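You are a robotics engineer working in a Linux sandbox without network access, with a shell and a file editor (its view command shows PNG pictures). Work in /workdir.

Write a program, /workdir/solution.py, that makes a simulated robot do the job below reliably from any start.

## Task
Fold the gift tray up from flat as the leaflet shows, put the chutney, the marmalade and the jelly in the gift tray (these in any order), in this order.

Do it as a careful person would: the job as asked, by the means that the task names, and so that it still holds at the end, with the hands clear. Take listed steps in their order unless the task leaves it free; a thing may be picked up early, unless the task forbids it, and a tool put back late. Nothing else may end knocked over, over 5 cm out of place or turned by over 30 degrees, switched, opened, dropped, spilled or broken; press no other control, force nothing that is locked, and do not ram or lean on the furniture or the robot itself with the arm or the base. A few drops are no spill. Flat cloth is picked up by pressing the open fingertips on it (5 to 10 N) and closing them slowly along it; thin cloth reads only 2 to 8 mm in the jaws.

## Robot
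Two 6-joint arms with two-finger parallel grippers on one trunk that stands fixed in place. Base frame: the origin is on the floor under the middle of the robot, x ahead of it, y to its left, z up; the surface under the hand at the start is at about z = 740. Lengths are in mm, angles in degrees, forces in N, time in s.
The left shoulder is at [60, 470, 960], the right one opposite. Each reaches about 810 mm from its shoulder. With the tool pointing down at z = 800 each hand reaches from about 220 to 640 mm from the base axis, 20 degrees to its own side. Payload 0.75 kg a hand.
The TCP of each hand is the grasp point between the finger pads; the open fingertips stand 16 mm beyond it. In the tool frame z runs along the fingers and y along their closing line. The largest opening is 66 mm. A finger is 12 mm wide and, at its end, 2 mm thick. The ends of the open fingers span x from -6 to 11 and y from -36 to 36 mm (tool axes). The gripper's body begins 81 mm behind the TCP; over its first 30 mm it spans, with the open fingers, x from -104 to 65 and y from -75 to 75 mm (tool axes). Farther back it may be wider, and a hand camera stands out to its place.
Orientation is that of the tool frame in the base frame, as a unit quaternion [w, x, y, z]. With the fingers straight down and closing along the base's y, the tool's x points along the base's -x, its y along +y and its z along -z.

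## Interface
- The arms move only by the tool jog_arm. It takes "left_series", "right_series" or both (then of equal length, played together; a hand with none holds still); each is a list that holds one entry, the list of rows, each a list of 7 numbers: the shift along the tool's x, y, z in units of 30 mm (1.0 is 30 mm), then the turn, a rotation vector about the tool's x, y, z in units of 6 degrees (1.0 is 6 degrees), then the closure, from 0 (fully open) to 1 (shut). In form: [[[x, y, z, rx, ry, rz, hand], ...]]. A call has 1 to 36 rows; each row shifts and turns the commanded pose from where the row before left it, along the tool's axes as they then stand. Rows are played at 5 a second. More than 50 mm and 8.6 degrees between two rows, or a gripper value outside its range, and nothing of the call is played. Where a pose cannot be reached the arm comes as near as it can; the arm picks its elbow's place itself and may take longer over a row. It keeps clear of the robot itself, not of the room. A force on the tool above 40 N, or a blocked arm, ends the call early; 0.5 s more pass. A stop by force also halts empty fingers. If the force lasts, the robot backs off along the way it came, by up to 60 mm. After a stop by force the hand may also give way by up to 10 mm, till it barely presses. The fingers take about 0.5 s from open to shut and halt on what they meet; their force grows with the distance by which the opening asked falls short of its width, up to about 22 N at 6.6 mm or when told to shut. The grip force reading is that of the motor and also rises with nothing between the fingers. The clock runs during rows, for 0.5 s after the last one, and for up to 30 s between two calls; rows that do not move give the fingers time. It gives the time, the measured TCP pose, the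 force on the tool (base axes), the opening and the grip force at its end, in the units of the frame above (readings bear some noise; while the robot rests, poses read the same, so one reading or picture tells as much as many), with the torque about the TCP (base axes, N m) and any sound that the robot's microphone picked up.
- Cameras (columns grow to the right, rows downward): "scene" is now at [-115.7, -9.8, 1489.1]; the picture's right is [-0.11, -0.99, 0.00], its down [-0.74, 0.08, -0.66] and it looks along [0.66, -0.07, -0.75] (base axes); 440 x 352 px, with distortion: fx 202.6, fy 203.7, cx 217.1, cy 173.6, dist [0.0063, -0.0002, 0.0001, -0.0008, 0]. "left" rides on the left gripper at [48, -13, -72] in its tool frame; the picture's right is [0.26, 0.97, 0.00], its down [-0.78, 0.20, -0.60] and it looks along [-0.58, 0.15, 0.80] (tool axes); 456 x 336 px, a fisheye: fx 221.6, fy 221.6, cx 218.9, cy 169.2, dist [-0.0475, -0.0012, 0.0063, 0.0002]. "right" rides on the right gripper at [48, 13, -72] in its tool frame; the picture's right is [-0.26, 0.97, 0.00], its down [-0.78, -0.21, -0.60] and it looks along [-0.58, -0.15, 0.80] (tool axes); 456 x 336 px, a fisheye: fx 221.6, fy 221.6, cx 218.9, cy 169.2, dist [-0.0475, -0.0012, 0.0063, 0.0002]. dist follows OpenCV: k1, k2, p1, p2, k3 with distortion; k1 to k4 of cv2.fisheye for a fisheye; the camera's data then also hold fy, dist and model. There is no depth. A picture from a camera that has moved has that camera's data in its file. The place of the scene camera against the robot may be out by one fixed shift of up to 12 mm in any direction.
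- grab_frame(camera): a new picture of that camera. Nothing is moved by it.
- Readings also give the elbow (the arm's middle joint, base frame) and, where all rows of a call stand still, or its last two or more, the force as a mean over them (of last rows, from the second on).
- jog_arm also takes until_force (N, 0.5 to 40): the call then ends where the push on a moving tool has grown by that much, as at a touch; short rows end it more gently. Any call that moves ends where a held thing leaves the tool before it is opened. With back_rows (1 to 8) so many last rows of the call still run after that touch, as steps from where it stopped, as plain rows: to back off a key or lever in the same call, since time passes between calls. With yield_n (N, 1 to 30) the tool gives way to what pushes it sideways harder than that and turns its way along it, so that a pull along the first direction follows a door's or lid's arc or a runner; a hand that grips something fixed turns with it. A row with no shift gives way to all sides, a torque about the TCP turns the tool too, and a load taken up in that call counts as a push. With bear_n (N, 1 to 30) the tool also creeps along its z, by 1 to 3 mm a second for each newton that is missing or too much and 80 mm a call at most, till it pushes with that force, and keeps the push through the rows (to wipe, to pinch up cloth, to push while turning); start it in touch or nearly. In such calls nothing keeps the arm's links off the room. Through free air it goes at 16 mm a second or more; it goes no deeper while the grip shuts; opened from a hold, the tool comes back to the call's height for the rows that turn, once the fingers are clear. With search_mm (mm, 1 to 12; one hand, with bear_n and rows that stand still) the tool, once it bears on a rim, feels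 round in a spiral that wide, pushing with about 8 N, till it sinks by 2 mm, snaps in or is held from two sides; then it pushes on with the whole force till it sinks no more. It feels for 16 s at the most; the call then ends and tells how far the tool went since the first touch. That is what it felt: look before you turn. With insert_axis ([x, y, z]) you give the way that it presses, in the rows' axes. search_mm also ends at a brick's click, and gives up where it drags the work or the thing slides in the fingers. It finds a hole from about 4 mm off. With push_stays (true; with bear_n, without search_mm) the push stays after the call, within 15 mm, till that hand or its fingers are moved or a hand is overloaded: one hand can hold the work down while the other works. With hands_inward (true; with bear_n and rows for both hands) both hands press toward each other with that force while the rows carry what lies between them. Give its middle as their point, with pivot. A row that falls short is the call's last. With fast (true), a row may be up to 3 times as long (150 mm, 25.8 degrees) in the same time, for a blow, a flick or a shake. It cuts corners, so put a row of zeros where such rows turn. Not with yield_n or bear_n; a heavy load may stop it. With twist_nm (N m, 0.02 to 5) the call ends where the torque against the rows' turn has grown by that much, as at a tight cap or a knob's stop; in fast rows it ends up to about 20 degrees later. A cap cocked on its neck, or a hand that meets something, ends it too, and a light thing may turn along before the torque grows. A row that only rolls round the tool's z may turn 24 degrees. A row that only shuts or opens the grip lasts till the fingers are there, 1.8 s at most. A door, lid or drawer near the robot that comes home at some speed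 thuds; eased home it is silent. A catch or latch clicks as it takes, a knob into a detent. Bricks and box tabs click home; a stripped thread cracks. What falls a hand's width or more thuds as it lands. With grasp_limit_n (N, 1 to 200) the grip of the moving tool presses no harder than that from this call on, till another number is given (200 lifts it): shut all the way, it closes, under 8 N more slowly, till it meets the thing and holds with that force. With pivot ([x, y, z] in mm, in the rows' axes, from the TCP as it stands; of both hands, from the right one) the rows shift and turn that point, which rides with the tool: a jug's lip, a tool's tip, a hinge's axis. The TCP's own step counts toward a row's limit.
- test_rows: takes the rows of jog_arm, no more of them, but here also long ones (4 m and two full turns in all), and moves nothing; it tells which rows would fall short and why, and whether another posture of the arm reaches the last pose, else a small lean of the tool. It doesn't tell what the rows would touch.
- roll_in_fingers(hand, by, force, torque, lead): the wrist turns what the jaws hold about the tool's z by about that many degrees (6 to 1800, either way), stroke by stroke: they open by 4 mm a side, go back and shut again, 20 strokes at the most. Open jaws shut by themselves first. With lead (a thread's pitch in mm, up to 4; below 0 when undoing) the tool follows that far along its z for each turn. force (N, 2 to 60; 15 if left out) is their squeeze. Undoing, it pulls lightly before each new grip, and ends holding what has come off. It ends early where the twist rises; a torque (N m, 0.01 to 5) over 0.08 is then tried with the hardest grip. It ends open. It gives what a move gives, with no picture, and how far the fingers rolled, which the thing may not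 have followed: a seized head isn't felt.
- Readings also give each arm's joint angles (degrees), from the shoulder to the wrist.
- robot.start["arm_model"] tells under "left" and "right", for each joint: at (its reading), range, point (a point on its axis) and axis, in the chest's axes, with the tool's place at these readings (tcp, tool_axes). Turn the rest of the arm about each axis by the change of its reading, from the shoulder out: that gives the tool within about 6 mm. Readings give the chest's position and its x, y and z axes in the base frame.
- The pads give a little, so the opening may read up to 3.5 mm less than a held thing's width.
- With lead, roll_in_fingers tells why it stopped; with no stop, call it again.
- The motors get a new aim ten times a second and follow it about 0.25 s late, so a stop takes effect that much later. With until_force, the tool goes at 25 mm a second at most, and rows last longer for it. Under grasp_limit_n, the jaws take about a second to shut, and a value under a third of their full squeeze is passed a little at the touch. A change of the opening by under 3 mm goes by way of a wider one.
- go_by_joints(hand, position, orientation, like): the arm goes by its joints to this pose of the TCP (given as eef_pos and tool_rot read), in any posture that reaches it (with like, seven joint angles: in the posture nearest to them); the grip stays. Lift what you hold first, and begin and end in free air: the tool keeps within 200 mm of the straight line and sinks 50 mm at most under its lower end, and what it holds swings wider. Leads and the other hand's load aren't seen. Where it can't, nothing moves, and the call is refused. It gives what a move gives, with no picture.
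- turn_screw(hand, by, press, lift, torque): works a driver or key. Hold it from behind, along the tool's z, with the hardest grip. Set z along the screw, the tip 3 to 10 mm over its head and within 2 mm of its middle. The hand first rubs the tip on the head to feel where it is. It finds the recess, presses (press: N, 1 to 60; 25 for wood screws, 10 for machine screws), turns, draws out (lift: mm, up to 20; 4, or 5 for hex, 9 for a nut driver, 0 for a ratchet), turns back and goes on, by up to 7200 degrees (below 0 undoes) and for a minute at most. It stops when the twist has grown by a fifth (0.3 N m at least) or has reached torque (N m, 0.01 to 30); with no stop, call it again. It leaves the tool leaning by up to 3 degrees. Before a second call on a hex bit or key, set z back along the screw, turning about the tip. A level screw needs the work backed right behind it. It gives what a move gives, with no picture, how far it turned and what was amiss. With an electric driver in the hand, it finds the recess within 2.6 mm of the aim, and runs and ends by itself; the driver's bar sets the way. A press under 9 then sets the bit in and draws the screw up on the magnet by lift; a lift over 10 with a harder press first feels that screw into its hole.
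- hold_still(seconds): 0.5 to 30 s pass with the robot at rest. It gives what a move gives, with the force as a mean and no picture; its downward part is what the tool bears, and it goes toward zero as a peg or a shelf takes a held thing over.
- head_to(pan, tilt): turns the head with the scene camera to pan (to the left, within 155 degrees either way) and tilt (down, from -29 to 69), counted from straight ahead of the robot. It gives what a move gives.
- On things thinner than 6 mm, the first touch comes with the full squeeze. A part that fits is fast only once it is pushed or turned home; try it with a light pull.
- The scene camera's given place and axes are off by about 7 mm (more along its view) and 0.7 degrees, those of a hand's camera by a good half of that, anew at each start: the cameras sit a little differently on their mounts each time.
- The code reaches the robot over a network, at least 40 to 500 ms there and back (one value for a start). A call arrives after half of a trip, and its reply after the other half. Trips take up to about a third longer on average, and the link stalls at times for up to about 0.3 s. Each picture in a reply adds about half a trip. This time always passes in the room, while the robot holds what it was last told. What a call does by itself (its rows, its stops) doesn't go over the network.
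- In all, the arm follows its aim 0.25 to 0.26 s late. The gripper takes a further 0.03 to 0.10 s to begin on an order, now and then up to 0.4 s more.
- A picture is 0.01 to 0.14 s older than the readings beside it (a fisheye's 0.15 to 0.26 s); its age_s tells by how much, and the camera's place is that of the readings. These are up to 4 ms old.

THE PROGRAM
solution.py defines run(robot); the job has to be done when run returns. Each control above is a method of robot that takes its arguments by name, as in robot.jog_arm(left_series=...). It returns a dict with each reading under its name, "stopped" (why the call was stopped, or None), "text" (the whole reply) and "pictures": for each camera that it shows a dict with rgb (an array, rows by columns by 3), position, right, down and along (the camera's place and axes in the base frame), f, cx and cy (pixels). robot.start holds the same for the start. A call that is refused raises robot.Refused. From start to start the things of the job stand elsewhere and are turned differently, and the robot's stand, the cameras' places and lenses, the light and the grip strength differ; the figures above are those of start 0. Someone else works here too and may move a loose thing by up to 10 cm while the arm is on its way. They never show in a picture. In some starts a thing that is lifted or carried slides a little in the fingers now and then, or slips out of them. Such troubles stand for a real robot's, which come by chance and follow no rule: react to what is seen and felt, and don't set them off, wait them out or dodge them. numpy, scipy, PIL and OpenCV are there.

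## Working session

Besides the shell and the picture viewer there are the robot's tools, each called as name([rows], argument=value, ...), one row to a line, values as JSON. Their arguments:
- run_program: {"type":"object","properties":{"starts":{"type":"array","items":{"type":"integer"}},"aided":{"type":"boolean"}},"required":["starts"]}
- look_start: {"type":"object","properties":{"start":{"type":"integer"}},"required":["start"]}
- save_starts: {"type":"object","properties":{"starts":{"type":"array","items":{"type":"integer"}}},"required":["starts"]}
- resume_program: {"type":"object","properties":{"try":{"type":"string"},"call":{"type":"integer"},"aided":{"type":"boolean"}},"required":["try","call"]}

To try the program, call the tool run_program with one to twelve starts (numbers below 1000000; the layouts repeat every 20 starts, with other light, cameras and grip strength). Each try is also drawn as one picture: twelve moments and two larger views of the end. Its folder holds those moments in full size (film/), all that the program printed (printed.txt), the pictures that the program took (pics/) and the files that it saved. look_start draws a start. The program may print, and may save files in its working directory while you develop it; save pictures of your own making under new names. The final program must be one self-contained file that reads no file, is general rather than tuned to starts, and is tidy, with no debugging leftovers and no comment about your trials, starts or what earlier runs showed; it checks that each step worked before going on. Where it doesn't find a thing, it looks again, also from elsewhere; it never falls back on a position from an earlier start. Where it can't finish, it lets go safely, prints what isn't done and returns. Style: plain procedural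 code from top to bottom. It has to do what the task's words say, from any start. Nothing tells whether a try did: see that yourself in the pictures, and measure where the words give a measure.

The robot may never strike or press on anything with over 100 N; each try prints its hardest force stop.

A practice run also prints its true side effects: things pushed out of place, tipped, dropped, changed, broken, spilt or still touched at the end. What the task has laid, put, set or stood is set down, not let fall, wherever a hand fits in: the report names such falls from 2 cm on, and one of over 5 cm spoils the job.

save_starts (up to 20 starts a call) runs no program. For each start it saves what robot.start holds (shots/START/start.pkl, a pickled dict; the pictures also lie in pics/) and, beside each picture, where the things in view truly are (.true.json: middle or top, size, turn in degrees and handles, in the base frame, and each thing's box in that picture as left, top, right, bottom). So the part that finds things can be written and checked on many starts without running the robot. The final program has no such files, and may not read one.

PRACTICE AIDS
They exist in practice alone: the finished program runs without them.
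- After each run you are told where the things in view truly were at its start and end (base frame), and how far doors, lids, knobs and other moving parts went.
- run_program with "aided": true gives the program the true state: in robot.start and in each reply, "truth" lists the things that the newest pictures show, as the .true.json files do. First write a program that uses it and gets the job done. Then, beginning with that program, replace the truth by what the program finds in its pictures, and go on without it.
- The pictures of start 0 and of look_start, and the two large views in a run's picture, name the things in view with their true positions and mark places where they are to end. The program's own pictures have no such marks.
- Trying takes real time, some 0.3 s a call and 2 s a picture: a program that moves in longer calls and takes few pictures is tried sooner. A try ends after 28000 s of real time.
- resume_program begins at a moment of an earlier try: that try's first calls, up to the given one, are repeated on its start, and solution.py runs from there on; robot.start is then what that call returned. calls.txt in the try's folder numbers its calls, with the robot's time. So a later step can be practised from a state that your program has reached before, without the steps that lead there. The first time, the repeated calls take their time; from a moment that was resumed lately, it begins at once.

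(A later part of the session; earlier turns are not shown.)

View /workdir/runs/003_start0/film.png

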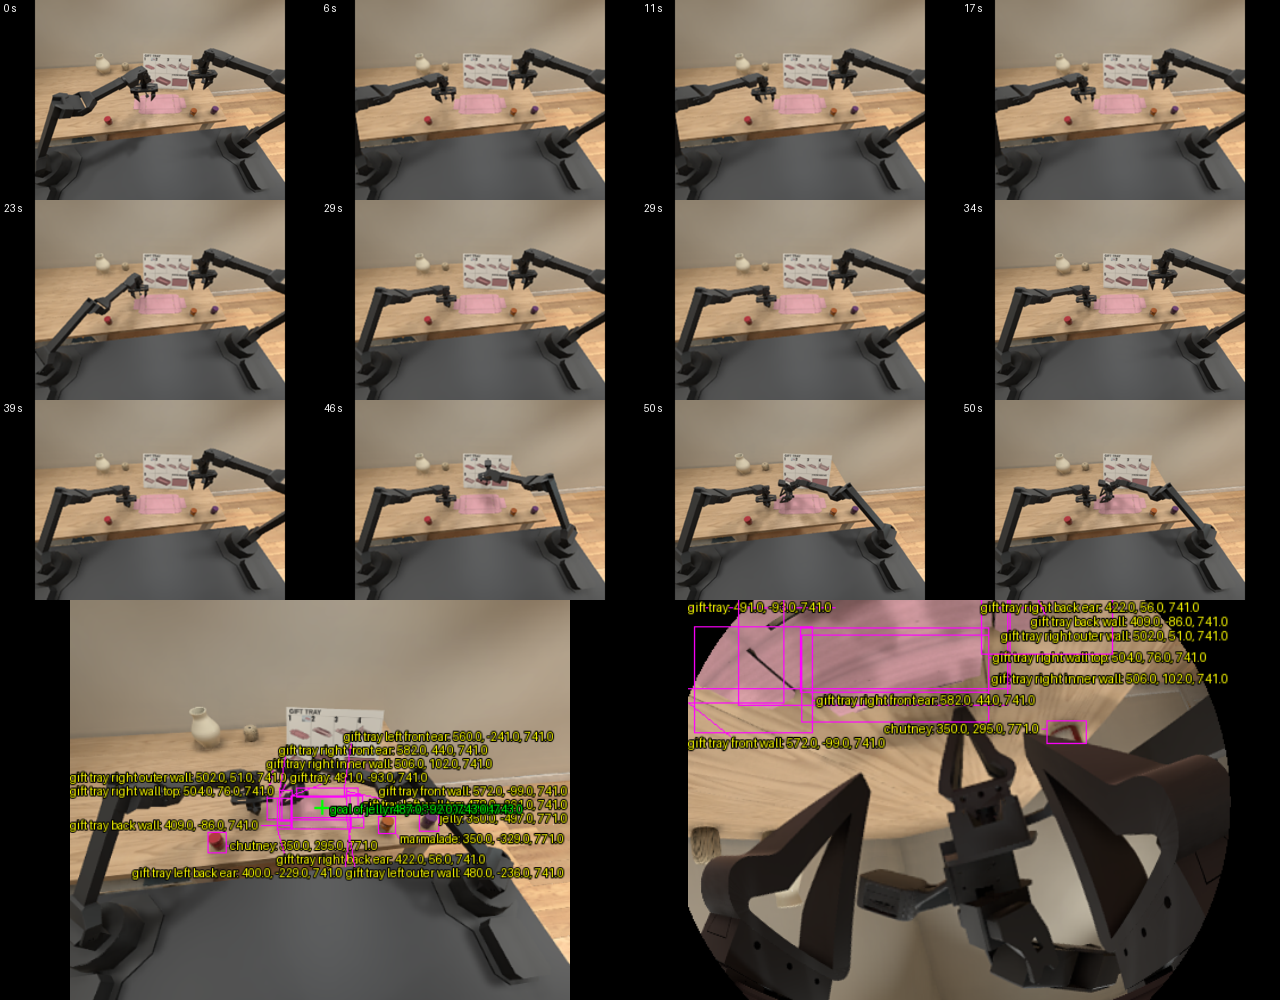

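```bash
cd /workdir; cat > mont.py <<'E'
import sys,cv2,numpy as np,glob,os
# usage: mont.py out cols scale files...
out,cols,sc=sys.argv[1],int(sys.argv[2]),float(sys.argv[3])
ims=[]
for f in sys.argv[4:]:
    im=cv2.imread(f)
    if 'scene' in f and os.environ.get('CROP'):
        x,y,w=[int(a) for a in os.environ['CROP'].split(',')]
        im=im[y:y+int(w*336/456),x:x+w]
    elif ('left' in f or 'right' in f) and os.environ.get('FLIP','1')=='1': im=im[::-1,::-1]
    im=cv2.resize(im,(int(456*sc),int(336*sc)),interpolation=cv2.INTER_CUBIC)
    cv2.putText(im,os.path.basename(f)[:-4],(4,14),0,0.5,(0,255,0),1)
    ims.append(im)
while len(ims)%cols: ims.append(ims[0]*0)
cv2.imwrite(out,np.vstack([np.hstack(ims[i:i+cols]) for i in range(0,len(ims),cols)]))
E
python3 mont.py v/a.png 3 1.3 runs/003_start0/pics/{030_left,033_left,035_left,044_left,061_right,064_right}.png
```

```text
(no output)
```

View /workdir/v/a.png

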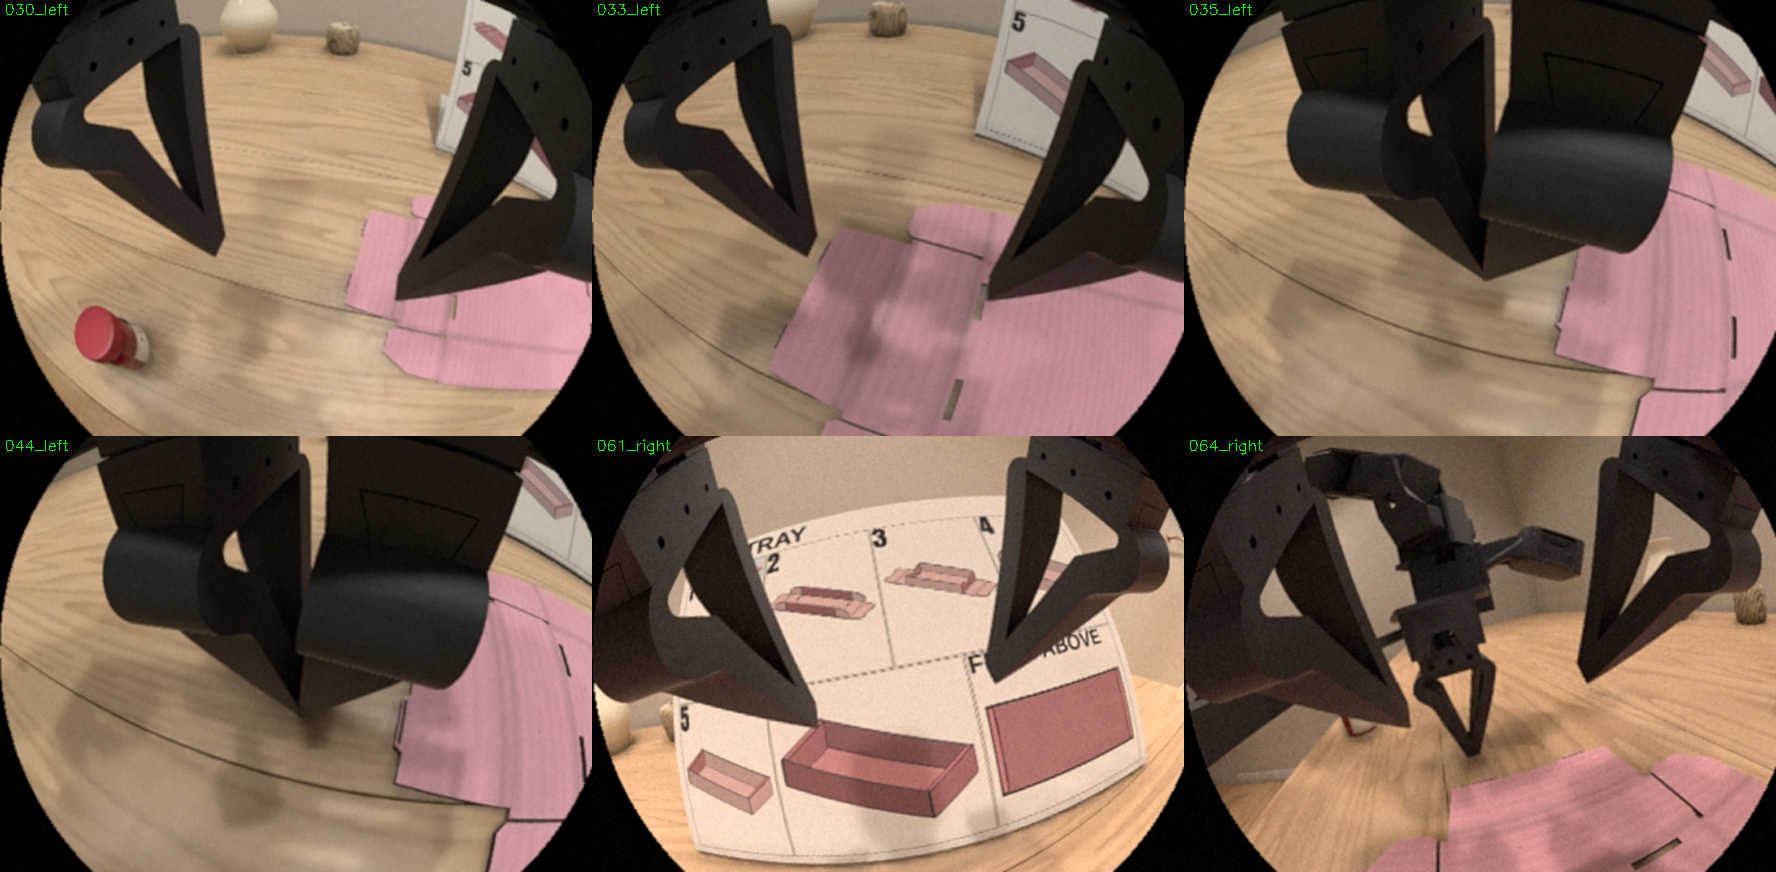

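```bash
cd /workdir; cat > solution.py <<'E'
import numpy as np, time, pickle
from scipy.spatial.transform import Rotation as Rot

def pose(r, h):
    q = r[h + "_tool_rot"]
    return np.array(r[h + "_eef_pos"], float), Rot.from_quat([q[1], q[2], q[3], q[0]]).as_matrix()

def rows_to(p0, R0, p1, R1, grip, n):
    rv = Rot.from_matrix(R0.T @ R1).as_rotvec()
    rows = []
    R = R0
    for i in range(n):
        rows.append([*(R.T @ (p1 - p0) / n / 30), *(np.degrees(rv) / n / 6), grip])
        R = R @ Rot.from_rotvec(rv / n).as_matrix()
    return [[float(x) for x in r] for r in rows]

DOWN = np.diag([-1., 1, -1])
def run(robot):
    r = robot.start
    log = []
    rng = np.random.default_rng(0)
    cmd = {}
    r = robot.jog_arm(left_series=[[[0]*7]*2], right_series=[[[0]*7]*2])
    print(robot.start["left_eef_pos"], r["left_eef_pos"], robot.start["right_eef_pos"], r["right_eef_pos"])
    st = {}
    def P(h, s):
        sg = 1 if h == "left" else -1
        return np.array([400, sg * 200, 900]) + s[:3], Rot.from_euler('xy', s[3:5], degrees=True).as_matrix() @ Rot.from_euler('z', -sg * 45 + s[5], degrees=True).as_matrix() @ DOWN
    for h in ["left", "right"]:
        st[h] = np.zeros(6)
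        cmd[h] = P(h, st[h])
        q = Rot.from_matrix(cmd[h][1]).as_quat()
        r = robot.go_by_joints(hand=h, position=cmd[h][0].tolist(), orientation=[q[3], q[0], q[1], q[2]])
        print(r["text"])
    t = time.time()
    for i in range(120):
        sc = [1, 0.3, 0.1, 0.05][i % 4] if i < 80 else 1
        ser = {}
        for h in cmd:
            st[h] = np.clip(st[h] + sc * rng.uniform(-1, 1, 6) * [100, 100, 50, 20, 20, 25], [-110, -50, -50, -25, -25, -45], [110, 120, 50, 25, 25, 45])
            new = P(h, st[h])
            ser[h + "_series"] = [rows_to(*cmd[h], *new, 0, 6 if sc == 1 else 3)]
            cmd[h] = new
        r = robot.jog_arm(**ser)
        if r["stopped"]: print(i, r["stopped"])
        log.append((dict(cmd), {k: v for k, v in r.items() if k not in ("truth", "pictures")}))
    print(time.time() - t, r["clock"])
    pickle.dump((robot.start["arm_model"], log), open("log.pkl", "wb"))
E
```

```text
(no output)
```

run_program(starts=[0,8,16])

```text
start 0: the program ran to its end; ended at 186 s after 123 calls; force stops 1, the hardest at 40 N; side effects: none; picture: runs/004_start0/film.png
truly, at the start (base frame, mm): gift tray middle [491.0, -93.0, 741.0], turned 85.0 degrees; chutney middle [350.0, 295.0, 771.0], turned 95.0 degrees; gift tray inside top [487.0, -92.0, 743.0], turned 85.0 degrees; marmalade middle [350.0, -329.0, 771.0], turned 153.0 degrees; jelly middle [350.0, -497.0, 771.0], turned 42.0 degrees; gift tray right back ear middle [422.0, 56.0, 741.0], turned to -0.0 degrees (shut 90.0, open 0.0); gift tray back wall middle [409.0, -86.0, 741.0], turned to -0.0 degrees (shut 90.0, open 0.0); gift tray right outer wall middle [502.0, 51.0, 741.0], turned to 0.0 degrees (shut 90.0, open 0.0); gift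 tray right wall top middle [504.0, 76.0, 741.0], turned to -0.0 degrees (shut 90.0, open 0.0); gift tray right inner wall middle [506.0, 102.0, 741.0], turned to -0.0 degrees (shut 90.0, open 0.0); gift tray left back ear middle [400.0, -229.0, 741.0], turned to 0.0 degrees (shut 90.0, open 0.0); gift tray left inner wall middle [476.0, -287.0, 741.0], turned to -0.0 degrees (shut 90.0, open 0.0); gift tray left wall top middle [478.0, -261.0, 741.0], turned to -0.0 degrees (shut 90.0, open 0.0); gift tray right front ear middle [582.0, 44.0, 741.0], turned to 0.0 degrees (shut 90.0, open 0.0); gift tray left outer wall middle [480.0, -236.0, 741.0], turned to 0.0 degrees (shut 90.0, open 0.0); gift tray front wall middle [572.0, -99.0, 741.0], turned to -0.0 degrees (shut 90.0, open 0.0)
truly, at the end (base frame, mm): gift tray middle [491.0, -93.0, 741.0], turned 85.0 degrees; chutney middle [350.0, 295.0, 771.0], turned 95.0 degrees; gift tray inside top [487.0, -92.0, 743.0], turned 85.0 degrees; marmalade middle [350.0, -329.0, 771.0], turned 153.0 degrees; jelly middle [350.0, -497.0, 771.0], turned 42.0 degrees; gift tray back wall middle [409.0, -86.0, 741.0], turned to -0.0 degrees (shut 90.0, open 0.0); gift tray right inner wall middle [506.0, 102.0, 741.0], turned to -0.0 degrees (shut 90.0, open 0.0); gift tray right wall top middle [504.0, 76.0, 741.0], turned to -0.0 degrees (shut 90.0, open 0.0); gift tray right back ear middle [422.0, 56.0, 741.0], turned to -0.0 degrees (shut 90.0, open 0.0); gift tray right outer wall middle [502.0, 51.0, 741.0], turned to 0.0 degrees (shut 90.0, open 0.0); gift tray left back ear middle [400.0, -229.0, 741.0], turned to 0.0 degrees (shut 90.0, open 0.0); gift tray front wall middle [572.0, -99.0, 741.0], turned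 to -0.0 degrees (shut 90.0, open 0.0); gift tray left outer wall middle [480.0, -236.0, 741.0], turned to 0.0 degrees (shut 90.0, open 0.0); gift tray right front ear middle [582.0, 44.0, 741.0], turned to 0.0 degrees (shut 90.0, open 0.0); gift tray left wall top middle [478.0, -261.0, 741.0], turned to -0.0 degrees (shut 90.0, open 0.0); gift tray left front ear middle [560.0, -241.0, 741.0], turned to -0.0 degrees (shut 90.0, open 0.0)
truly, parts that move: gift tray right back ear turns from 90 (shut) to 0 (open) degrees: -0 at the start, -0 to -0 on the way, -0 at the end; gift tray back wall turns from 90 (shut) to 0 (open) degrees: -0 at the start, -0 to -0 on the way, -0 at the end; gift tray right outer wall turns from 90 (shut) to 0 (open) degrees: 0 at the start, 0 to 0 on the way, 0 at the end; gift tray right wall top turns from 90 (shut) to 0 (open) degrees: -0 at the start, -0 to -0 on the way, -0 at the end; gift tray right inner wall turns from 90 (shut) to 0 (open) degrees: -0 at the start, -0 to -0 on the way, -0 at the end; gift tray left back ear turns from 90 (shut) to 0 (open) degrees: 0 at the start, 0 to 0 on the way, 0 at the end; gift tray left inner wall turns from 90 (shut) to 0 (open) degrees: -0 at the start, -0 to -0 on the way, -0 at the end; gift tray left wall top turns from 90 (shut) to 0 (open) degrees: -0 at the start, -0 to -0 on the way, -0 at the end
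[352.1, 21.2, 969.1] [351.3, 21.9, 969.3] [349.3, -293.9, 1034.6] [349.4, -294.4, 1034.6]
clock: 2.7
left_eef_pos: [396.9, 199.6, 887.4]
left_tool_rot: [-0.015, 0.383, 0.924, 0.005]
left_force: [6.9, -7.3, -1.3]
left_ft_torque: [0.03, 0.07, 0.09]
left_width: 66.0
left_finger_force: 0.0
left_joint angles: [38.8, 22.0, 0.0, 93.5, -0.1, 66.4, -6.2]
left_elbow: [189.9, 365.1, 1216.0]
right_eef_pos: [349.5, -294.4, 1034.6]
right_tool_rot: [-0.008, -0.001, 1.0, -0.006]
right_force: [-1.3, -0.9, 0.0]
right_ft_torque: [0.02, 0.08, 0.03]
right_width: 66.0
right_finger_force: 0.1
right_joint angles: [31.3, -3.0, 0.0, 98.5, -0.1, 85.7, 31.2]
right_elbow: [97.1, -446.9, 1262.8]
chest position: [0.1, 0.1, 960.0]
chest axes: [[1.0, 0.0, 0.0], [0.0, 1.0, 0.0], [0.0, 0.0, 1.0]]
head pan, tilt: [-6.1, 48.5]
clock: 4.0
left_eef_pos: [396.7, 199.8, 887.3]
left_tool_rot: [-0.014, 0.383, 0.923, 0.005]
left_force: [6.9, -6.8, -1.1]
left_ft_torque: [0.08, 0.1, 0.11]
left_width: 66.0
left_finger_force: 0.1
left_joint angles: [38.8, 21.9, 0.0, 93.6, -0.1, 66.3, -6.3]
left_elbow: [189.9, 365.1, 1216.0]
right_eef_pos: [395.0, -206.0, 892.5]
right_tool_rot: [-0.014, -0.378, 0.926, -0.004]
right_force: [-6.7, -6.5, -0.7]
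right_ft_torque: [0.0, 0.1, -0.09]
right_width: 66.0
right_finger_force: 0.0
right_joint angles: [38.3, 20.6, 0.0, 94.6, 0.0, 66.5, -6.2]
right_elbow: [187.1, -369.9, 1219.8]
chest position: [0.1, 0.1, 960.0]
chest axes: [[1.0, 0.0, 0.0], [0.0, 1.0, 0.0], [0.0, 0.0, 1.0]]
head pan, tilt: [-6.1, 48.5]
102 stopped in row 6 (right hand): the force on the tool passed its limit at 40 N (the readings are from after the stop); the commanded pose is now the measured one
202.01864910125732 186.0

start 8: the program ran to its end; ended at 200 s after 123 calls; force stops 0; side effects: none; picture: runs/004_start8/film.png
truly, at the start (base frame, mm): gift tray middle [487.0, -44.0, 741.0], turned 97.0 degrees; chutney middle [372.0, 349.0, 771.0], turned 8.0 degrees; gift tray inside top [483.0, -44.0, 743.0], turned 97.0 degrees; marmalade middle [537.0, -311.0, 771.0], turned 26.0 degrees; jelly middle [322.0, -186.0, 771.0], turned -89.0 degrees; gift tray left back ear middle [425.0, -195.0, 741.0], turned to 0.0 degrees (shut 90.0, open 0.0); gift tray left wall top middle [508.0, -212.0, 741.0], turned to -0.0 degrees (shut 90.0, open 0.0); gift tray left inner wall middle [511.0, -237.0, 741.0], turned to -0.0 degrees (shut 90.0, open 0.0); gift tray left outer wall middle [505.0, -186.0, 741.0], turned to 0.0 degrees (shut 90.0, open 0.0); gift tray right back ear middle [390.0, 88.0, 741.0], turned to -0.0 degrees (shut 90.0, open 0.0); gift tray back wall middle [406.0, -54.0, 741.0], turned to -0.0 degrees (shut 90.0, open 0.0); gift tray left front ear middle [584.0, -176.0, 741.0], turned to -0.0 degrees (shut 90.0, open 0.0); gift tray right outer wall middle [469.0, 99.0, 741.0], turned to 0.0 degrees (shut 90.0, open 0.0); gift tray right wall top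 middle [466.0, 124.0, 741.0], turned to -0.0 degrees (shut 90.0, open 0.0); gift tray right inner wall middle [463.0, 150.0, 741.0], turned to -0.0 degrees (shut 90.0, open 0.0); gift tray front wall middle [568.0, -34.0, 741.0], turned to -0.0 degrees (shut 90.0, open 0.0)
truly, at the end (base frame, mm): gift tray middle [487.0, -44.0, 741.0], turned 97.0 degrees; chutney middle [372.0, 349.0, 771.0], turned 8.0 degrees; gift tray inside top [483.0, -44.0, 743.0], turned 97.0 degrees; marmalade middle [537.0, -311.0, 771.0], turned 26.0 degrees; jelly middle [322.0, -186.0, 771.0], turned -89.0 degrees; gift tray back wall middle [406.0, -54.0, 741.0], turned to -0.0 degrees (shut 90.0, open 0.0); gift tray right inner wall middle [463.0, 150.0, 741.0], turned to -0.0 degrees (shut 90.0, open 0.0); gift tray right wall top middle [466.0, 124.0, 741.0], turned to -0.0 degrees (shut 90.0, open 0.0); gift tray left back ear middle [425.0, -195.0, 741.0], turned to 0.0 degrees (shut 90.0, open 0.0); gift tray right front ear middle [549.0, 108.0, 741.0], turned to 0.0 degrees (shut 90.0, open 0.0); gift tray right outer wall middle [469.0, 99.0, 741.0], turned to 0.0 degrees (shut 90.0, open 0.0); gift tray left outer wall middle [505.0, -186.0, 741.0], turned to 0.0 degrees (shut 90.0, open 0.0); gift tray left wall top middle [508.0, -212.0, 741.0], turned to -0.0 degrees (shut 90.0, open 0.0); gift tray front wall middle [568.0, -34.0, 741.0], turned to -0.0 degrees (shut 90.0, open 0.0); gift tray right back ear middle [390.0, 88.0, 741.0], turned to -0.0 degrees (shut 90.0, open 0.0); gift tray left inner wall middle [511.0, -237.0, 741.0], turned to -0.0 degrees (shut 90.0, open 0.0)
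truly, parts that move: gift tray left back ear turns from 90 (shut) to 0 (open) degrees: 0 at the start, 0 to 0 on the way, 0 at the end; gift tray left wall top turns from 90 (shut) to 0 (open) degrees: -0 at the start, -0 to -0 on the way, -0 at the end; gift tray left inner wall turns from 90 (shut) to 0 (open) degrees: -0 at the start, -0 to -0 on the way, -0 at the end; gift tray left outer wall turns from 90 (shut) to 0 (open) degrees: 0 at the start, 0 to 0 on the way, 0 at the end; gift tray right back ear turns from 90 (shut) to 0 (open) degrees: -0 at the start, -0 to -0 on the way, -0 at the end; gift tray back wall turns from 90 (shut) to 0 (open) degrees: -0 at the start, -0 to -0 on the way, -0 at the end; gift tray left front ear turns from 90 (shut) to 0 (open) degrees: -0 at the start, -0 to -0 on the way, -0 at the end; gift tray right outer wall turns from 90 (shut) to 0 (open) degrees: 0 at the start, 0 to 0 on the way, 0 at the end
[279.4, 75.7, 1061.4] [279.6, 75.3, 1061.4] [400.9, -237.5, 1032.1] [400.6, -237.7, 1032.2]
clock: 2.8
left_eef_pos: [397.9, 199.0, 896.8]
left_tool_rot: [-0.005, 0.381, 0.925, 0.002]
left_force: [0.3, -0.8, 3.5]
left_ft_torque: [0.02, 0.09, 0.1]
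left_width: 66.0
left_finger_force: 0.0
left_joint angles: [38.8, 20.7, 0.0, 93.5, -0.1, 66.4, -6.0]
left_elbow: [185.9, 369.1, 1220.0]
right_eef_pos: [400.7, -237.7, 1032.2]
right_tool_rot: [-0.01, -0.003, 1.0, -0.007]
right_force: [-1.7, 0.2, 0.7]
right_ft_torque: [0.01, -0.09, -0.01]
right_width: 66.0
right_finger_force: 0.0
right_joint angles: [34.3, 11.3, 0.0, 80.8, 0.0, 89.3, 34.0]
right_elbow: [157.1, -403.9, 1242.9]
chest position: [-0.0, 0.1, 959.9]
chest axes: [[1.0, 0.0, 0.0], [0.0, 1.0, 0.0], [0.0, 0.0, 1.0]]
head pan, tilt: [12.2, 51.7]
clock: 4.2
left_eef_pos: [397.8, 199.2, 896.3]
left_tool_rot: [-0.005, 0.381, 0.925, 0.002]
left_force: [-0.1, -0.9, 3.0]
left_ft_torque: [0.06, 0.09, 0.11]
left_width: 66.0
left_finger_force: 0.0
left_joint angles: [38.8, 20.7, 0.0, 93.6, -0.1, 66.3, -6.1]
left_elbow: [185.9, 369.1, 1220.0]
right_eef_pos: [400.7, -202.2, 896.8]
right_tool_rot: [-0.004, -0.377, 0.926, -0.001]
right_force: [1.0, 1.8, 1.6]
right_ft_torque: [-0.12, -0.02, -0.08]
right_width: 66.0
right_finger_force: 0.0
right_joint angles: [38.2, 20.7, 0.0, 93.5, 0.0, 66.4, -6.2]
right_elbow: [187.0, -370.0, 1220.0]
chest position: [-0.0, 0.1, 959.9]
chest axes: [[1.0, 0.0, 0.0], [0.0, 1.0, 0.0], [0.0, 0.0, 1.0]]
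head pan, tilt: [12.2, 51.7]
208.60514426231384 199.9

start 16: the program ran to its end; ended at 202 s after 123 calls; force stops 0; side effects: none; picture: runs/004_start16/film.png
truly, at the start (base frame, mm): gift tray middle [479.0, -100.0, 741.0], turned -90.0 degrees; chutney middle [476.0, 433.0, 771.0], turned 82.0 degrees; gift tray inside top [483.0, -100.0, 743.0], turned -90.0 degrees; marmalade middle [663.0, -235.0, 771.0], turned 56.0 degrees; jelly middle [519.0, -344.0, 771.0], turned 169.0 degrees; gift tray right front ear middle [398.0, -243.0, 741.0], turned to 0.0 degrees (shut 90.0, open 0.0); gift tray right outer wall middle [478.0, -244.0, 741.0], turned to 0.0 degrees (shut 90.0, open 0.0); gift tray right wall top middle [478.0, -270.0, 741.0], turned to -0.0 degrees (shut 90.0, open 0.0); gift tray left front ear middle [399.0, 43.0, 741.0], turned to -0.0 degrees (shut 90.0, open 0.0); gift tray right inner wall middle [478.0, -295.0, 741.0], turned to -0.0 degrees (shut 90.0, open 0.0); gift tray front wall middle [397.0, -100.0, 741.0], turned to -0.0 degrees (shut 90.0, open 0.0); gift tray left inner wall middle [480.0, 94.0, 741.0], turned to -0.0 degrees (shut 90.0, open 0.0); gift tray left wall top middle [479.0, 69.0, 741.0], turned to -0.0 degrees (shut 90.0, open 0.0); gift tray left outer wall middle [479.0, 43.0, 741.0], turned to 0.0 degrees (shut 90.0, open 0.0); gift tray right back ear middle [558.0, -244.0, 741.0], turned to -0.0 degrees (shut 90.0, open 0.0); gift tray back wall middle [560.0, -101.0, 741.0], turned to -0.0 degrees (shut 90.0, open 0.0)
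truly, at the end (base frame, mm): gift tray middle [479.0, -100.0, 741.0], turned -90.0 degrees; chutney middle [476.0, 433.0, 771.0], turned 82.0 degrees; gift tray inside top [483.0, -100.0, 743.0], turned -90.0 degrees; marmalade middle [663.0, -235.0, 771.0], turned 56.0 degrees; jelly middle [519.0, -344.0, 771.0], turned 169.0 degrees; gift tray front wall middle [397.0, -100.0, 741.0], turned to -0.0 degrees (shut 90.0, open 0.0); gift tray left front ear middle [399.0, 43.0, 741.0], turned to -0.0 degrees (shut 90.0, open 0.0); gift tray left inner wall middle [480.0, 94.0, 741.0], turned to -0.0 degrees (shut 90.0, open 0.0); gift tray left outer wall middle [479.0, 43.0, 741.0], turned to 0.0 degrees (shut 90.0, open 0.0); gift tray back wall middle [560.0, -101.0, 741.0], turned to -0.0 degrees (shut 90.0, open 0.0); gift tray right front ear middle [398.0, -243.0, 741.0], turned to 0.0 degrees (shut 90.0, open 0.0); gift tray left wall top middle [479.0, 69.0, 741.0], turned to -0.0 degrees (shut 90.0, open 0.0); gift tray right outer wall middle [478.0, -244.0, 741.0], turned to 0.0 degrees (shut 90.0, open 0.0); gift tray left back ear middle [560.0, 42.0, 741.0], turned to 0.0 degrees (shut 90.0, open 0.0); gift tray right wall top middle [478.0, -270.0, 741.0], turned to -0.0 degrees (shut 90.0, open 0.0); gift tray right back ear middle [558.0, -244.0, 741.0], turned to -0.0 degrees (shut 90.0, open 0.0)
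truly, parts that move: gift tray right front ear turns from 90 (shut) to 0 (open) degrees: 0 at the start, 0 to 0 on the way, 0 at the end; gift tray right outer wall turns from 90 (shut) to 0 (open) degrees: 0 at the start, 0 to 0 on the way, 0 at the end; gift tray right wall top turns from 90 (shut) to 0 (open) degrees: -0 at the start, -0 to -0 on the way, -0 at the end; gift tray left front ear turns from 90 (shut) to 0 (open) degrees: -0 at the start, -0 to -0 on the way, -0 at the end; gift tray right inner wall turns from 90 (shut) to 0 (open) degrees: -0 at the start, -0 to -0 on the way, -0 at the end; gift tray front wall turns from 90 (shut) to 0 (open) degrees: -0 at the start, -0 to -0 on the way, -0 at the end; gift tray left inner wall turns from 90 (shut) to 0 (open) degrees: -0 at the start, -0 to -0 on the way, -0 at the end; gift tray left wall top turns from 90 (shut) to 0 (open) degrees: -0 at the start, -0 to -0 on the way, -0 at the end
[275.5, 90.0, 1077.2] [275.1, 90.5, 1077.3] [333.3, -252.6, 1066.2] [333.3, -252.7, 1066.2]
clock: 2.8
left_eef_pos: [398.5, 199.0, 897.2]
left_tool_rot: [-0.004, 0.379, 0.926, 0.0]
left_force: [1.6, -0.7, 2.1]
left_ft_torque: [0.0, 0.05, 0.11]
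left_width: 66.0
left_finger_force: 0.1
left_joint angles: [38.7, 20.6, 0.0, 93.6, 0.1, 66.3, -5.9]
left_elbow: [186.0, 369.0, 1220.0]
right_eef_pos: [333.3, -252.8, 1066.1]
right_tool_rot: [-0.008, -0.001, 1.0, -0.006]
right_force: [-0.6, 0.6, 0.3]
right_ft_torque: [0.01, 0.08, -0.04]
right_width: 66.0
right_finger_force: 0.0
right_joint angles: [38.5, -1.2, 0.0, 90.3, 0.0, 92.1, 38.3]
right_elbow: [101.9, -437.0, 1260.9]
chest position: [-0.0, -0.1, 959.8]
chest axes: [[1.0, 0.0, 0.0], [0.0, 1.0, 0.0], [0.0, 0.0, 1.0]]
head pan, tilt: [4.5, 42.0]
clock: 4.3
left_eef_pos: [398.3, 199.2, 896.7]
left_tool_rot: [-0.004, 0.38, 0.925, 0.001]
left_force: [1.3, -2.0, 3.0]
left_ft_torque: [0.0, 0.09, 0.11]
left_width: 66.0
left_finger_force: 0.1
left_joint angles: [38.6, 20.6, 0.0, 93.6, 0.1, 66.3, -6.0]
left_elbow: [186.0, 369.0, 1220.0]
right_eef_pos: [397.6, -199.9, 897.1]
right_tool_rot: [-0.005, -0.382, 0.924, -0.002]
right_force: [1.1, 1.0, 2.8]
right_ft_torque: [-0.04, 0.04, -0.08]
right_width: 66.0
right_finger_force: 0.0
right_joint angles: [38.7, 20.5, 0.0, 93.7, 0.0, 66.4, -6.2]
right_elbow: [186.0, -369.0, 1220.0]
chest position: [-0.0, -0.1, 959.8]
chest axes: [[1.0, 0.0, 0.0], [0.0, 1.0, 0.0], [0.0, 0.0, 1.0]]
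head pan, tilt: [4.5, 42.0]
208.63006615638733 202.3
```

```bash
ls /workdir/runs/*
```

```text
/workdir/runs/002_start12:
pics

/workdir/runs/003_start0:
calls.txt
film
film.png
pics
printed.txt
solution.py

/workdir/runs/004_start0:
calls.txt
film
film.png
log.pkl
pics
printed.txt
solution.py

/workdir/runs/004_start16:
calls.txt
film
film.png
log.pkl
pics
printed.txt
solution.py

/workdir/runs/004_start8:
calls.txt
film
film.png
log.pkl
pics
printed.txt
solution.py
```

```bash
cd /workdir; cat > sysid.py <<'E'
import pickle,numpy as np,cv2
from scipy.spatial.transform import Rotation as Rot
np.set_printoptions(precision=2,suppress=True,linewidth=200)
J=[0,1,3,4,5,6]
def fk(m,q):
    R=np.eye(3);t=np.zeros(3);pts=[];axs=[]
    for k,j in enumerate(J):
        a=np.array(m['axis'][j]);a/=np.linalg.norm(a);p=np.array(m['point'][j])
        pts.append(R@p+t);axs.append(R@a)
        Rj=Rot.from_rotvec(a*np.radians(q[k]-m['at'][j])).as_matrix()
        t=t+R@(p-Rj@p);R=R@Rj
    p=R@np.array(m['tcp'])+t
    Jac=np.array([np.r_[np.cross(a,p-pt),a] for a,pt in zip(axs,pts)]).T
    return p+[0,0,960],R@np.array(m['tool_axes']).T,Jac,pts
def ik(m,p,R,q):
    q=q.copy()
    for i in range(8):
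        p0,R0,Jac,_=fk(m,q)
        q+=np.degrees(np.linalg.solve(Jac,np.r_[p-p0,Rot.from_matrix(R@R0.T).as_rotvec()]))
    return q
if __name__=='__main__':
  img=np.full((6*200,6*300,3),255,np.uint8);row=0
  for s in [0,8,16]:
    M,log=pickle.load(open(f'runs/004_start{s}/log.pkl','rb'))
    if s==0:
        for i in (101,102): print(log[i][0]['right'][0],log[i][1]['right_eef_pos'],log[i][1]['right_joint angles'],log[i][1]['right_force'])
        log=log[:102]
    for h in M:
        print(s,h,'zero pose',fk(M[h],np.array([0,0,90,0,0,0.]))[0],np.array(fk(M[h],np.array([0,0,90,0,0,0.]))[3]).ravel(), fk(M[h],np.array([0,0,90,0,0,0.]))[1].ravel(),fk(M[h],np.array([0,0,90,0,0,0.]))[2][3:].T.ravel())
        Q=[];QC=[];E=[];TAU=[]
        for c,r in log:
            q=np.array(r[h+'_joint angles'])[J]
            p,R,Jac,_=fk(M[h],q);E.append(p-r[h+'_eef_pos'])
            Q.append(q);QC.append(ik(M[h],*c[h],q))
            TAU.append(Jac.T@np.r_[np.array(r[h+'_force'])/1000,r[h+'_ft_torque']])
        Q=np.array(Q);QC=np.array(QC);TAU=np.array(TAU)
        print(' fk err',np.mean(E,0),np.std(E,0))
        e=(QC-Q)[1:];d=np.diff(QC,axis=0)
        for j in range(6):
            up=e[d[:,j]>2.5,j];dn=e[d[:,j]<-2.5,j]
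            print('  j',j,'up %.2f+-%.2f dn %.2f+-%.2f'%(up.mean(),up.std(),dn.mean(),dn.std()),'Nm/deg',np.polyfit(e[:,j],TAU[1:,j],1))
            x0,y0=j*300+150,row*200+100
            cv2.line(img,(x0-140,y0),(x0+140,y0),(200,200,200));cv2.line(img,(x0,y0-90),(x0,y0+90),(200,200,200))
            for a,b in zip(d[:,j],e[:,j]): cv2.circle(img,(int(x0+np.sign(a)*min(abs(a),20)**.5*30),int(y0-b*50)),2,(255,0,0),-1)
        row+=1
  cv2.imwrite('v/a.png',img)
E
python3 sysid.py
```

```text
[ 510.   -250.    864.47] [521.7, -247.5, 877.9] [30.2, 67.0, 0.0, 17.0, -13.4, 121.6, 12.9] [-28.6, -18.9, 4.2]
[ 510. -250.  850.] [520.7, -242.7, 878.4] [29.8, 66.9, 0.0, 16.7, -10.9, 121.4, 3.1] [-13.2, -7.7, 0.8]
0 left zero pose [ 619.33  470.08 1260.09] [ 60.   470.   -48.1   60.   470.     0.   119.55 470.02 299.99 319.52 470.   300.   419.56 470.07 300.01 524.3  470.03 300.05] [ 0. -0.  1. -0.  1.  0. -1. -0.  0.] [ 0.  0. -1.  0.  1.  0.  0.  1.  0. -1. -0.  0. -0.  1. -0. -1. -0. -0.]
 fk err [ 0.06  0.07 -0.04] [0.2  0.24 0.26]
  j 0 up 0.37+-0.07 dn -0.36+-0.12 Nm/deg [-0.68 -0.04]
  j 1 up -0.31+-0.18 dn -1.68+-0.33 Nm/deg [0.35 0.7 ]
  j 2 up -0.13+-0.16 dn -1.40+-0.34 Nm/deg [-3.63 -2.6 ]
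  j 3 up 0.24+-0.37 dn -0.27+-0.24 Nm/deg [ 0.01 -0.04]
  j 4 up 0.43+-0.22 dn 0.03+-0.18 Nm/deg [ 2.54 -0.85]
  j 5 up 0.42+-0.25 dn -0.32+-0.34 Nm/deg [-0.15  0.01]
0 right zero pose [ 619.25 -470.08 1260.14] [  60.   -470.    -48.     60.   -470.     -0.    119.47 -470.02  299.98  319.57 -470.    300.02  419.51 -469.99  300.03  524.23 -470.01  300.12] [ 0.  0.  1.  0.  1. -0. -1.  0.  0.] [ 0.  0.  1.  0.  1.  0.  0.  1. -0.  1. -0.  0. -0.  1. -0.  1. -0.  0.]
 fk err [ 0.05 -0.1   0.  ] [0.26 0.24 0.31]
  j 0 up 0.26+-0.07 dn -0.31+-0.07 Nm/deg [-1.03 -0.02]
  j 1 up -0.43+-0.94 dn -2.01+-0.28 Nm/deg [0.19 0.64]
  j 2 up 0.02+-0.25 dn -1.05+-1.27 Nm/deg [-1.71 -0.55]
  j 3 up 0.33+-0.21 dn -0.14+-0.18 Nm/deg [ 0.02 -0.07]
  j 4 up 0.47+-0.87 dn 0.04+-0.20 Nm/deg [1.07 0.09]
  j 5 up 0.40+-0.16 dn -0.34+-0.18 Nm/deg [-0.13 -0.01]
8 left zero pose [ 619.31  470.1  1259.94] [ 60.   470.   -48.    60.   470.     0.   119.6  469.97 300.   319.54 469.97 299.96 419.56 470.06 299.94 524.29 470.06 299.96] [ 0. -0.  1. -0.  1.  0. -1. -0.  0.] [ 0.  0. -1. -0.  1.  0. -0.  1.  0. -1. -0.  0. -0.  1. -0. -1. -0.  0.]
 fk err [-0.06  0.07 -0.07] [0.25 0.26 0.25]
  j 0 up 0.28+-0.15 dn -0.29+-0.15 Nm/deg [-0.46 -0.02]
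  j 1 up -0.27+-0.16 dn -1.67+-0.35 Nm/deg [0.12 0.47]
  j 2 up -0.29+-0.32 dn -1.36+-0.36 Nm/deg [-3.25 -2.62]
  j 3 up 0.18+-0.22 dn -0.34+-0.29 Nm/deg [-0.   -0.02]
  j 4 up 0.51+-0.24 dn 0.07+-0.31 Nm/deg [ 1.66 -0.66]
  j 5 up 0.49+-0.27 dn -0.28+-0.28 Nm/deg [-0.15  0.02]
8 right zero pose [ 619.26 -469.9  1260.08] [  60.   -470.    -48.1    60.   -470.      0.    119.54 -469.99  300.04  319.57 -469.96  300.    419.51 -469.96  299.97  524.23 -469.92  299.97] [ 0. -0.  1.  0.  1.  0. -1.  0.  0.] [ 0.  0.  1. -0.  1.  0. -0.  1.  0.  1.  0.  0. -0.  1. -0.  1.  0.  0.]
 fk err [-0.07  0.05 -0.01] [0.25 0.26 0.32]
  j 0 up 0.20+-0.26 dn -0.61+-2.32 Nm/deg [-0.17 -0.  ]
  j 1 up 1.06+-4.23 dn -16.92+-84.23 Nm/deg [-0.    0.45]
  j 2 up 27.61+-164.25 dn -3.55+-7.48 Nm/deg [0.   0.48]
  j 3 up 5.32+-26.24 dn -0.05+-0.33 Nm/deg [ 0.   -0.05]
  j 4 up 1.82+-4.01 dn -12.01+-70.66 Nm/deg [-0.01  0.21]
  j 5 up 4.38+-22.03 dn -0.12+-1.60 Nm/deg [-0.   -0.01]
16 left zero pose [ 619.32  469.98 1260.08] [ 60.   470.   -48.1   60.   470.     0.   119.56 469.96 299.98 319.56 470.   300.01 419.57 469.95 300.02 524.3  469.97 300.  ] [ 0.  0.  1. -0.  1. -0. -1. -0.  0.] [ 0.  0. -1.  0.  1.  0.  0.  1.  0. -1.  0. -0.  0.  1. -0. -1.  0.  0.]
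 fk err [ 0.01 -0.01  0.02] [0.24 0.24 0.27]
  j 0 up 0.29+-0.11 dn -0.31+-0.17 Nm/deg [-0.61  0.02]
  j 1 up -0.28+-0.20 dn -1.58+-0.32 Nm/deg [0.33 0.71]
  j 2 up -0.27+-0.31 dn -1.41+-0.42 Nm/deg [-3.25 -2.49]
  j 3 up 0.18+-0.26 dn -0.33+-0.21 Nm/deg [-0.03 -0.01]
  j 4 up 0.51+-0.27 dn 0.08+-0.24 Nm/deg [ 1.81 -0.61]
  j 5 up 0.53+-0.18 dn -0.37+-0.21 Nm/deg [-0.16  0.01]
16 right zero pose [ 619.26 -470.03 1260.09] [  60.   -470.    -48.     60.   -470.      0.    119.56 -469.97  300.    319.51 -469.97  299.96  419.52 -470.    299.99  524.24 -469.98  300.09] [ 0.  0.  1.  0.  1.  0. -1.  0.  0.] [ 0.  0.  1. -0.  1.  0. -0.  1.  0.  1.  0. -0. -0.  1. -0.  1.  0.  0.]
 fk err [ 0.03 -0.04 -0.  ] [0.26 0.24 0.32]
  j 0 up 0.12+-0.20 dn -0.39+-0.36 Nm/deg [-0.85  0.  ]
  j 1 up 9.89+-55.81 dn -1.37+-1.44 Nm/deg [0.   0.44]
  j 2 up -0.90+-2.44 dn -18.33+-103.17 Nm/deg [-0.    0.42]
  j 3 up 0.63+-0.49 dn -54.51+-294.38 Nm/deg [-0.   -0.06]
  j 4 up 5.95+-28.89 dn 0.45+-1.32 Nm/deg [0.02 0.15]
  j 5 up 55.63+-327.86 dn -0.55+-1.36 Nm/deg [-0.   -0.01]
```

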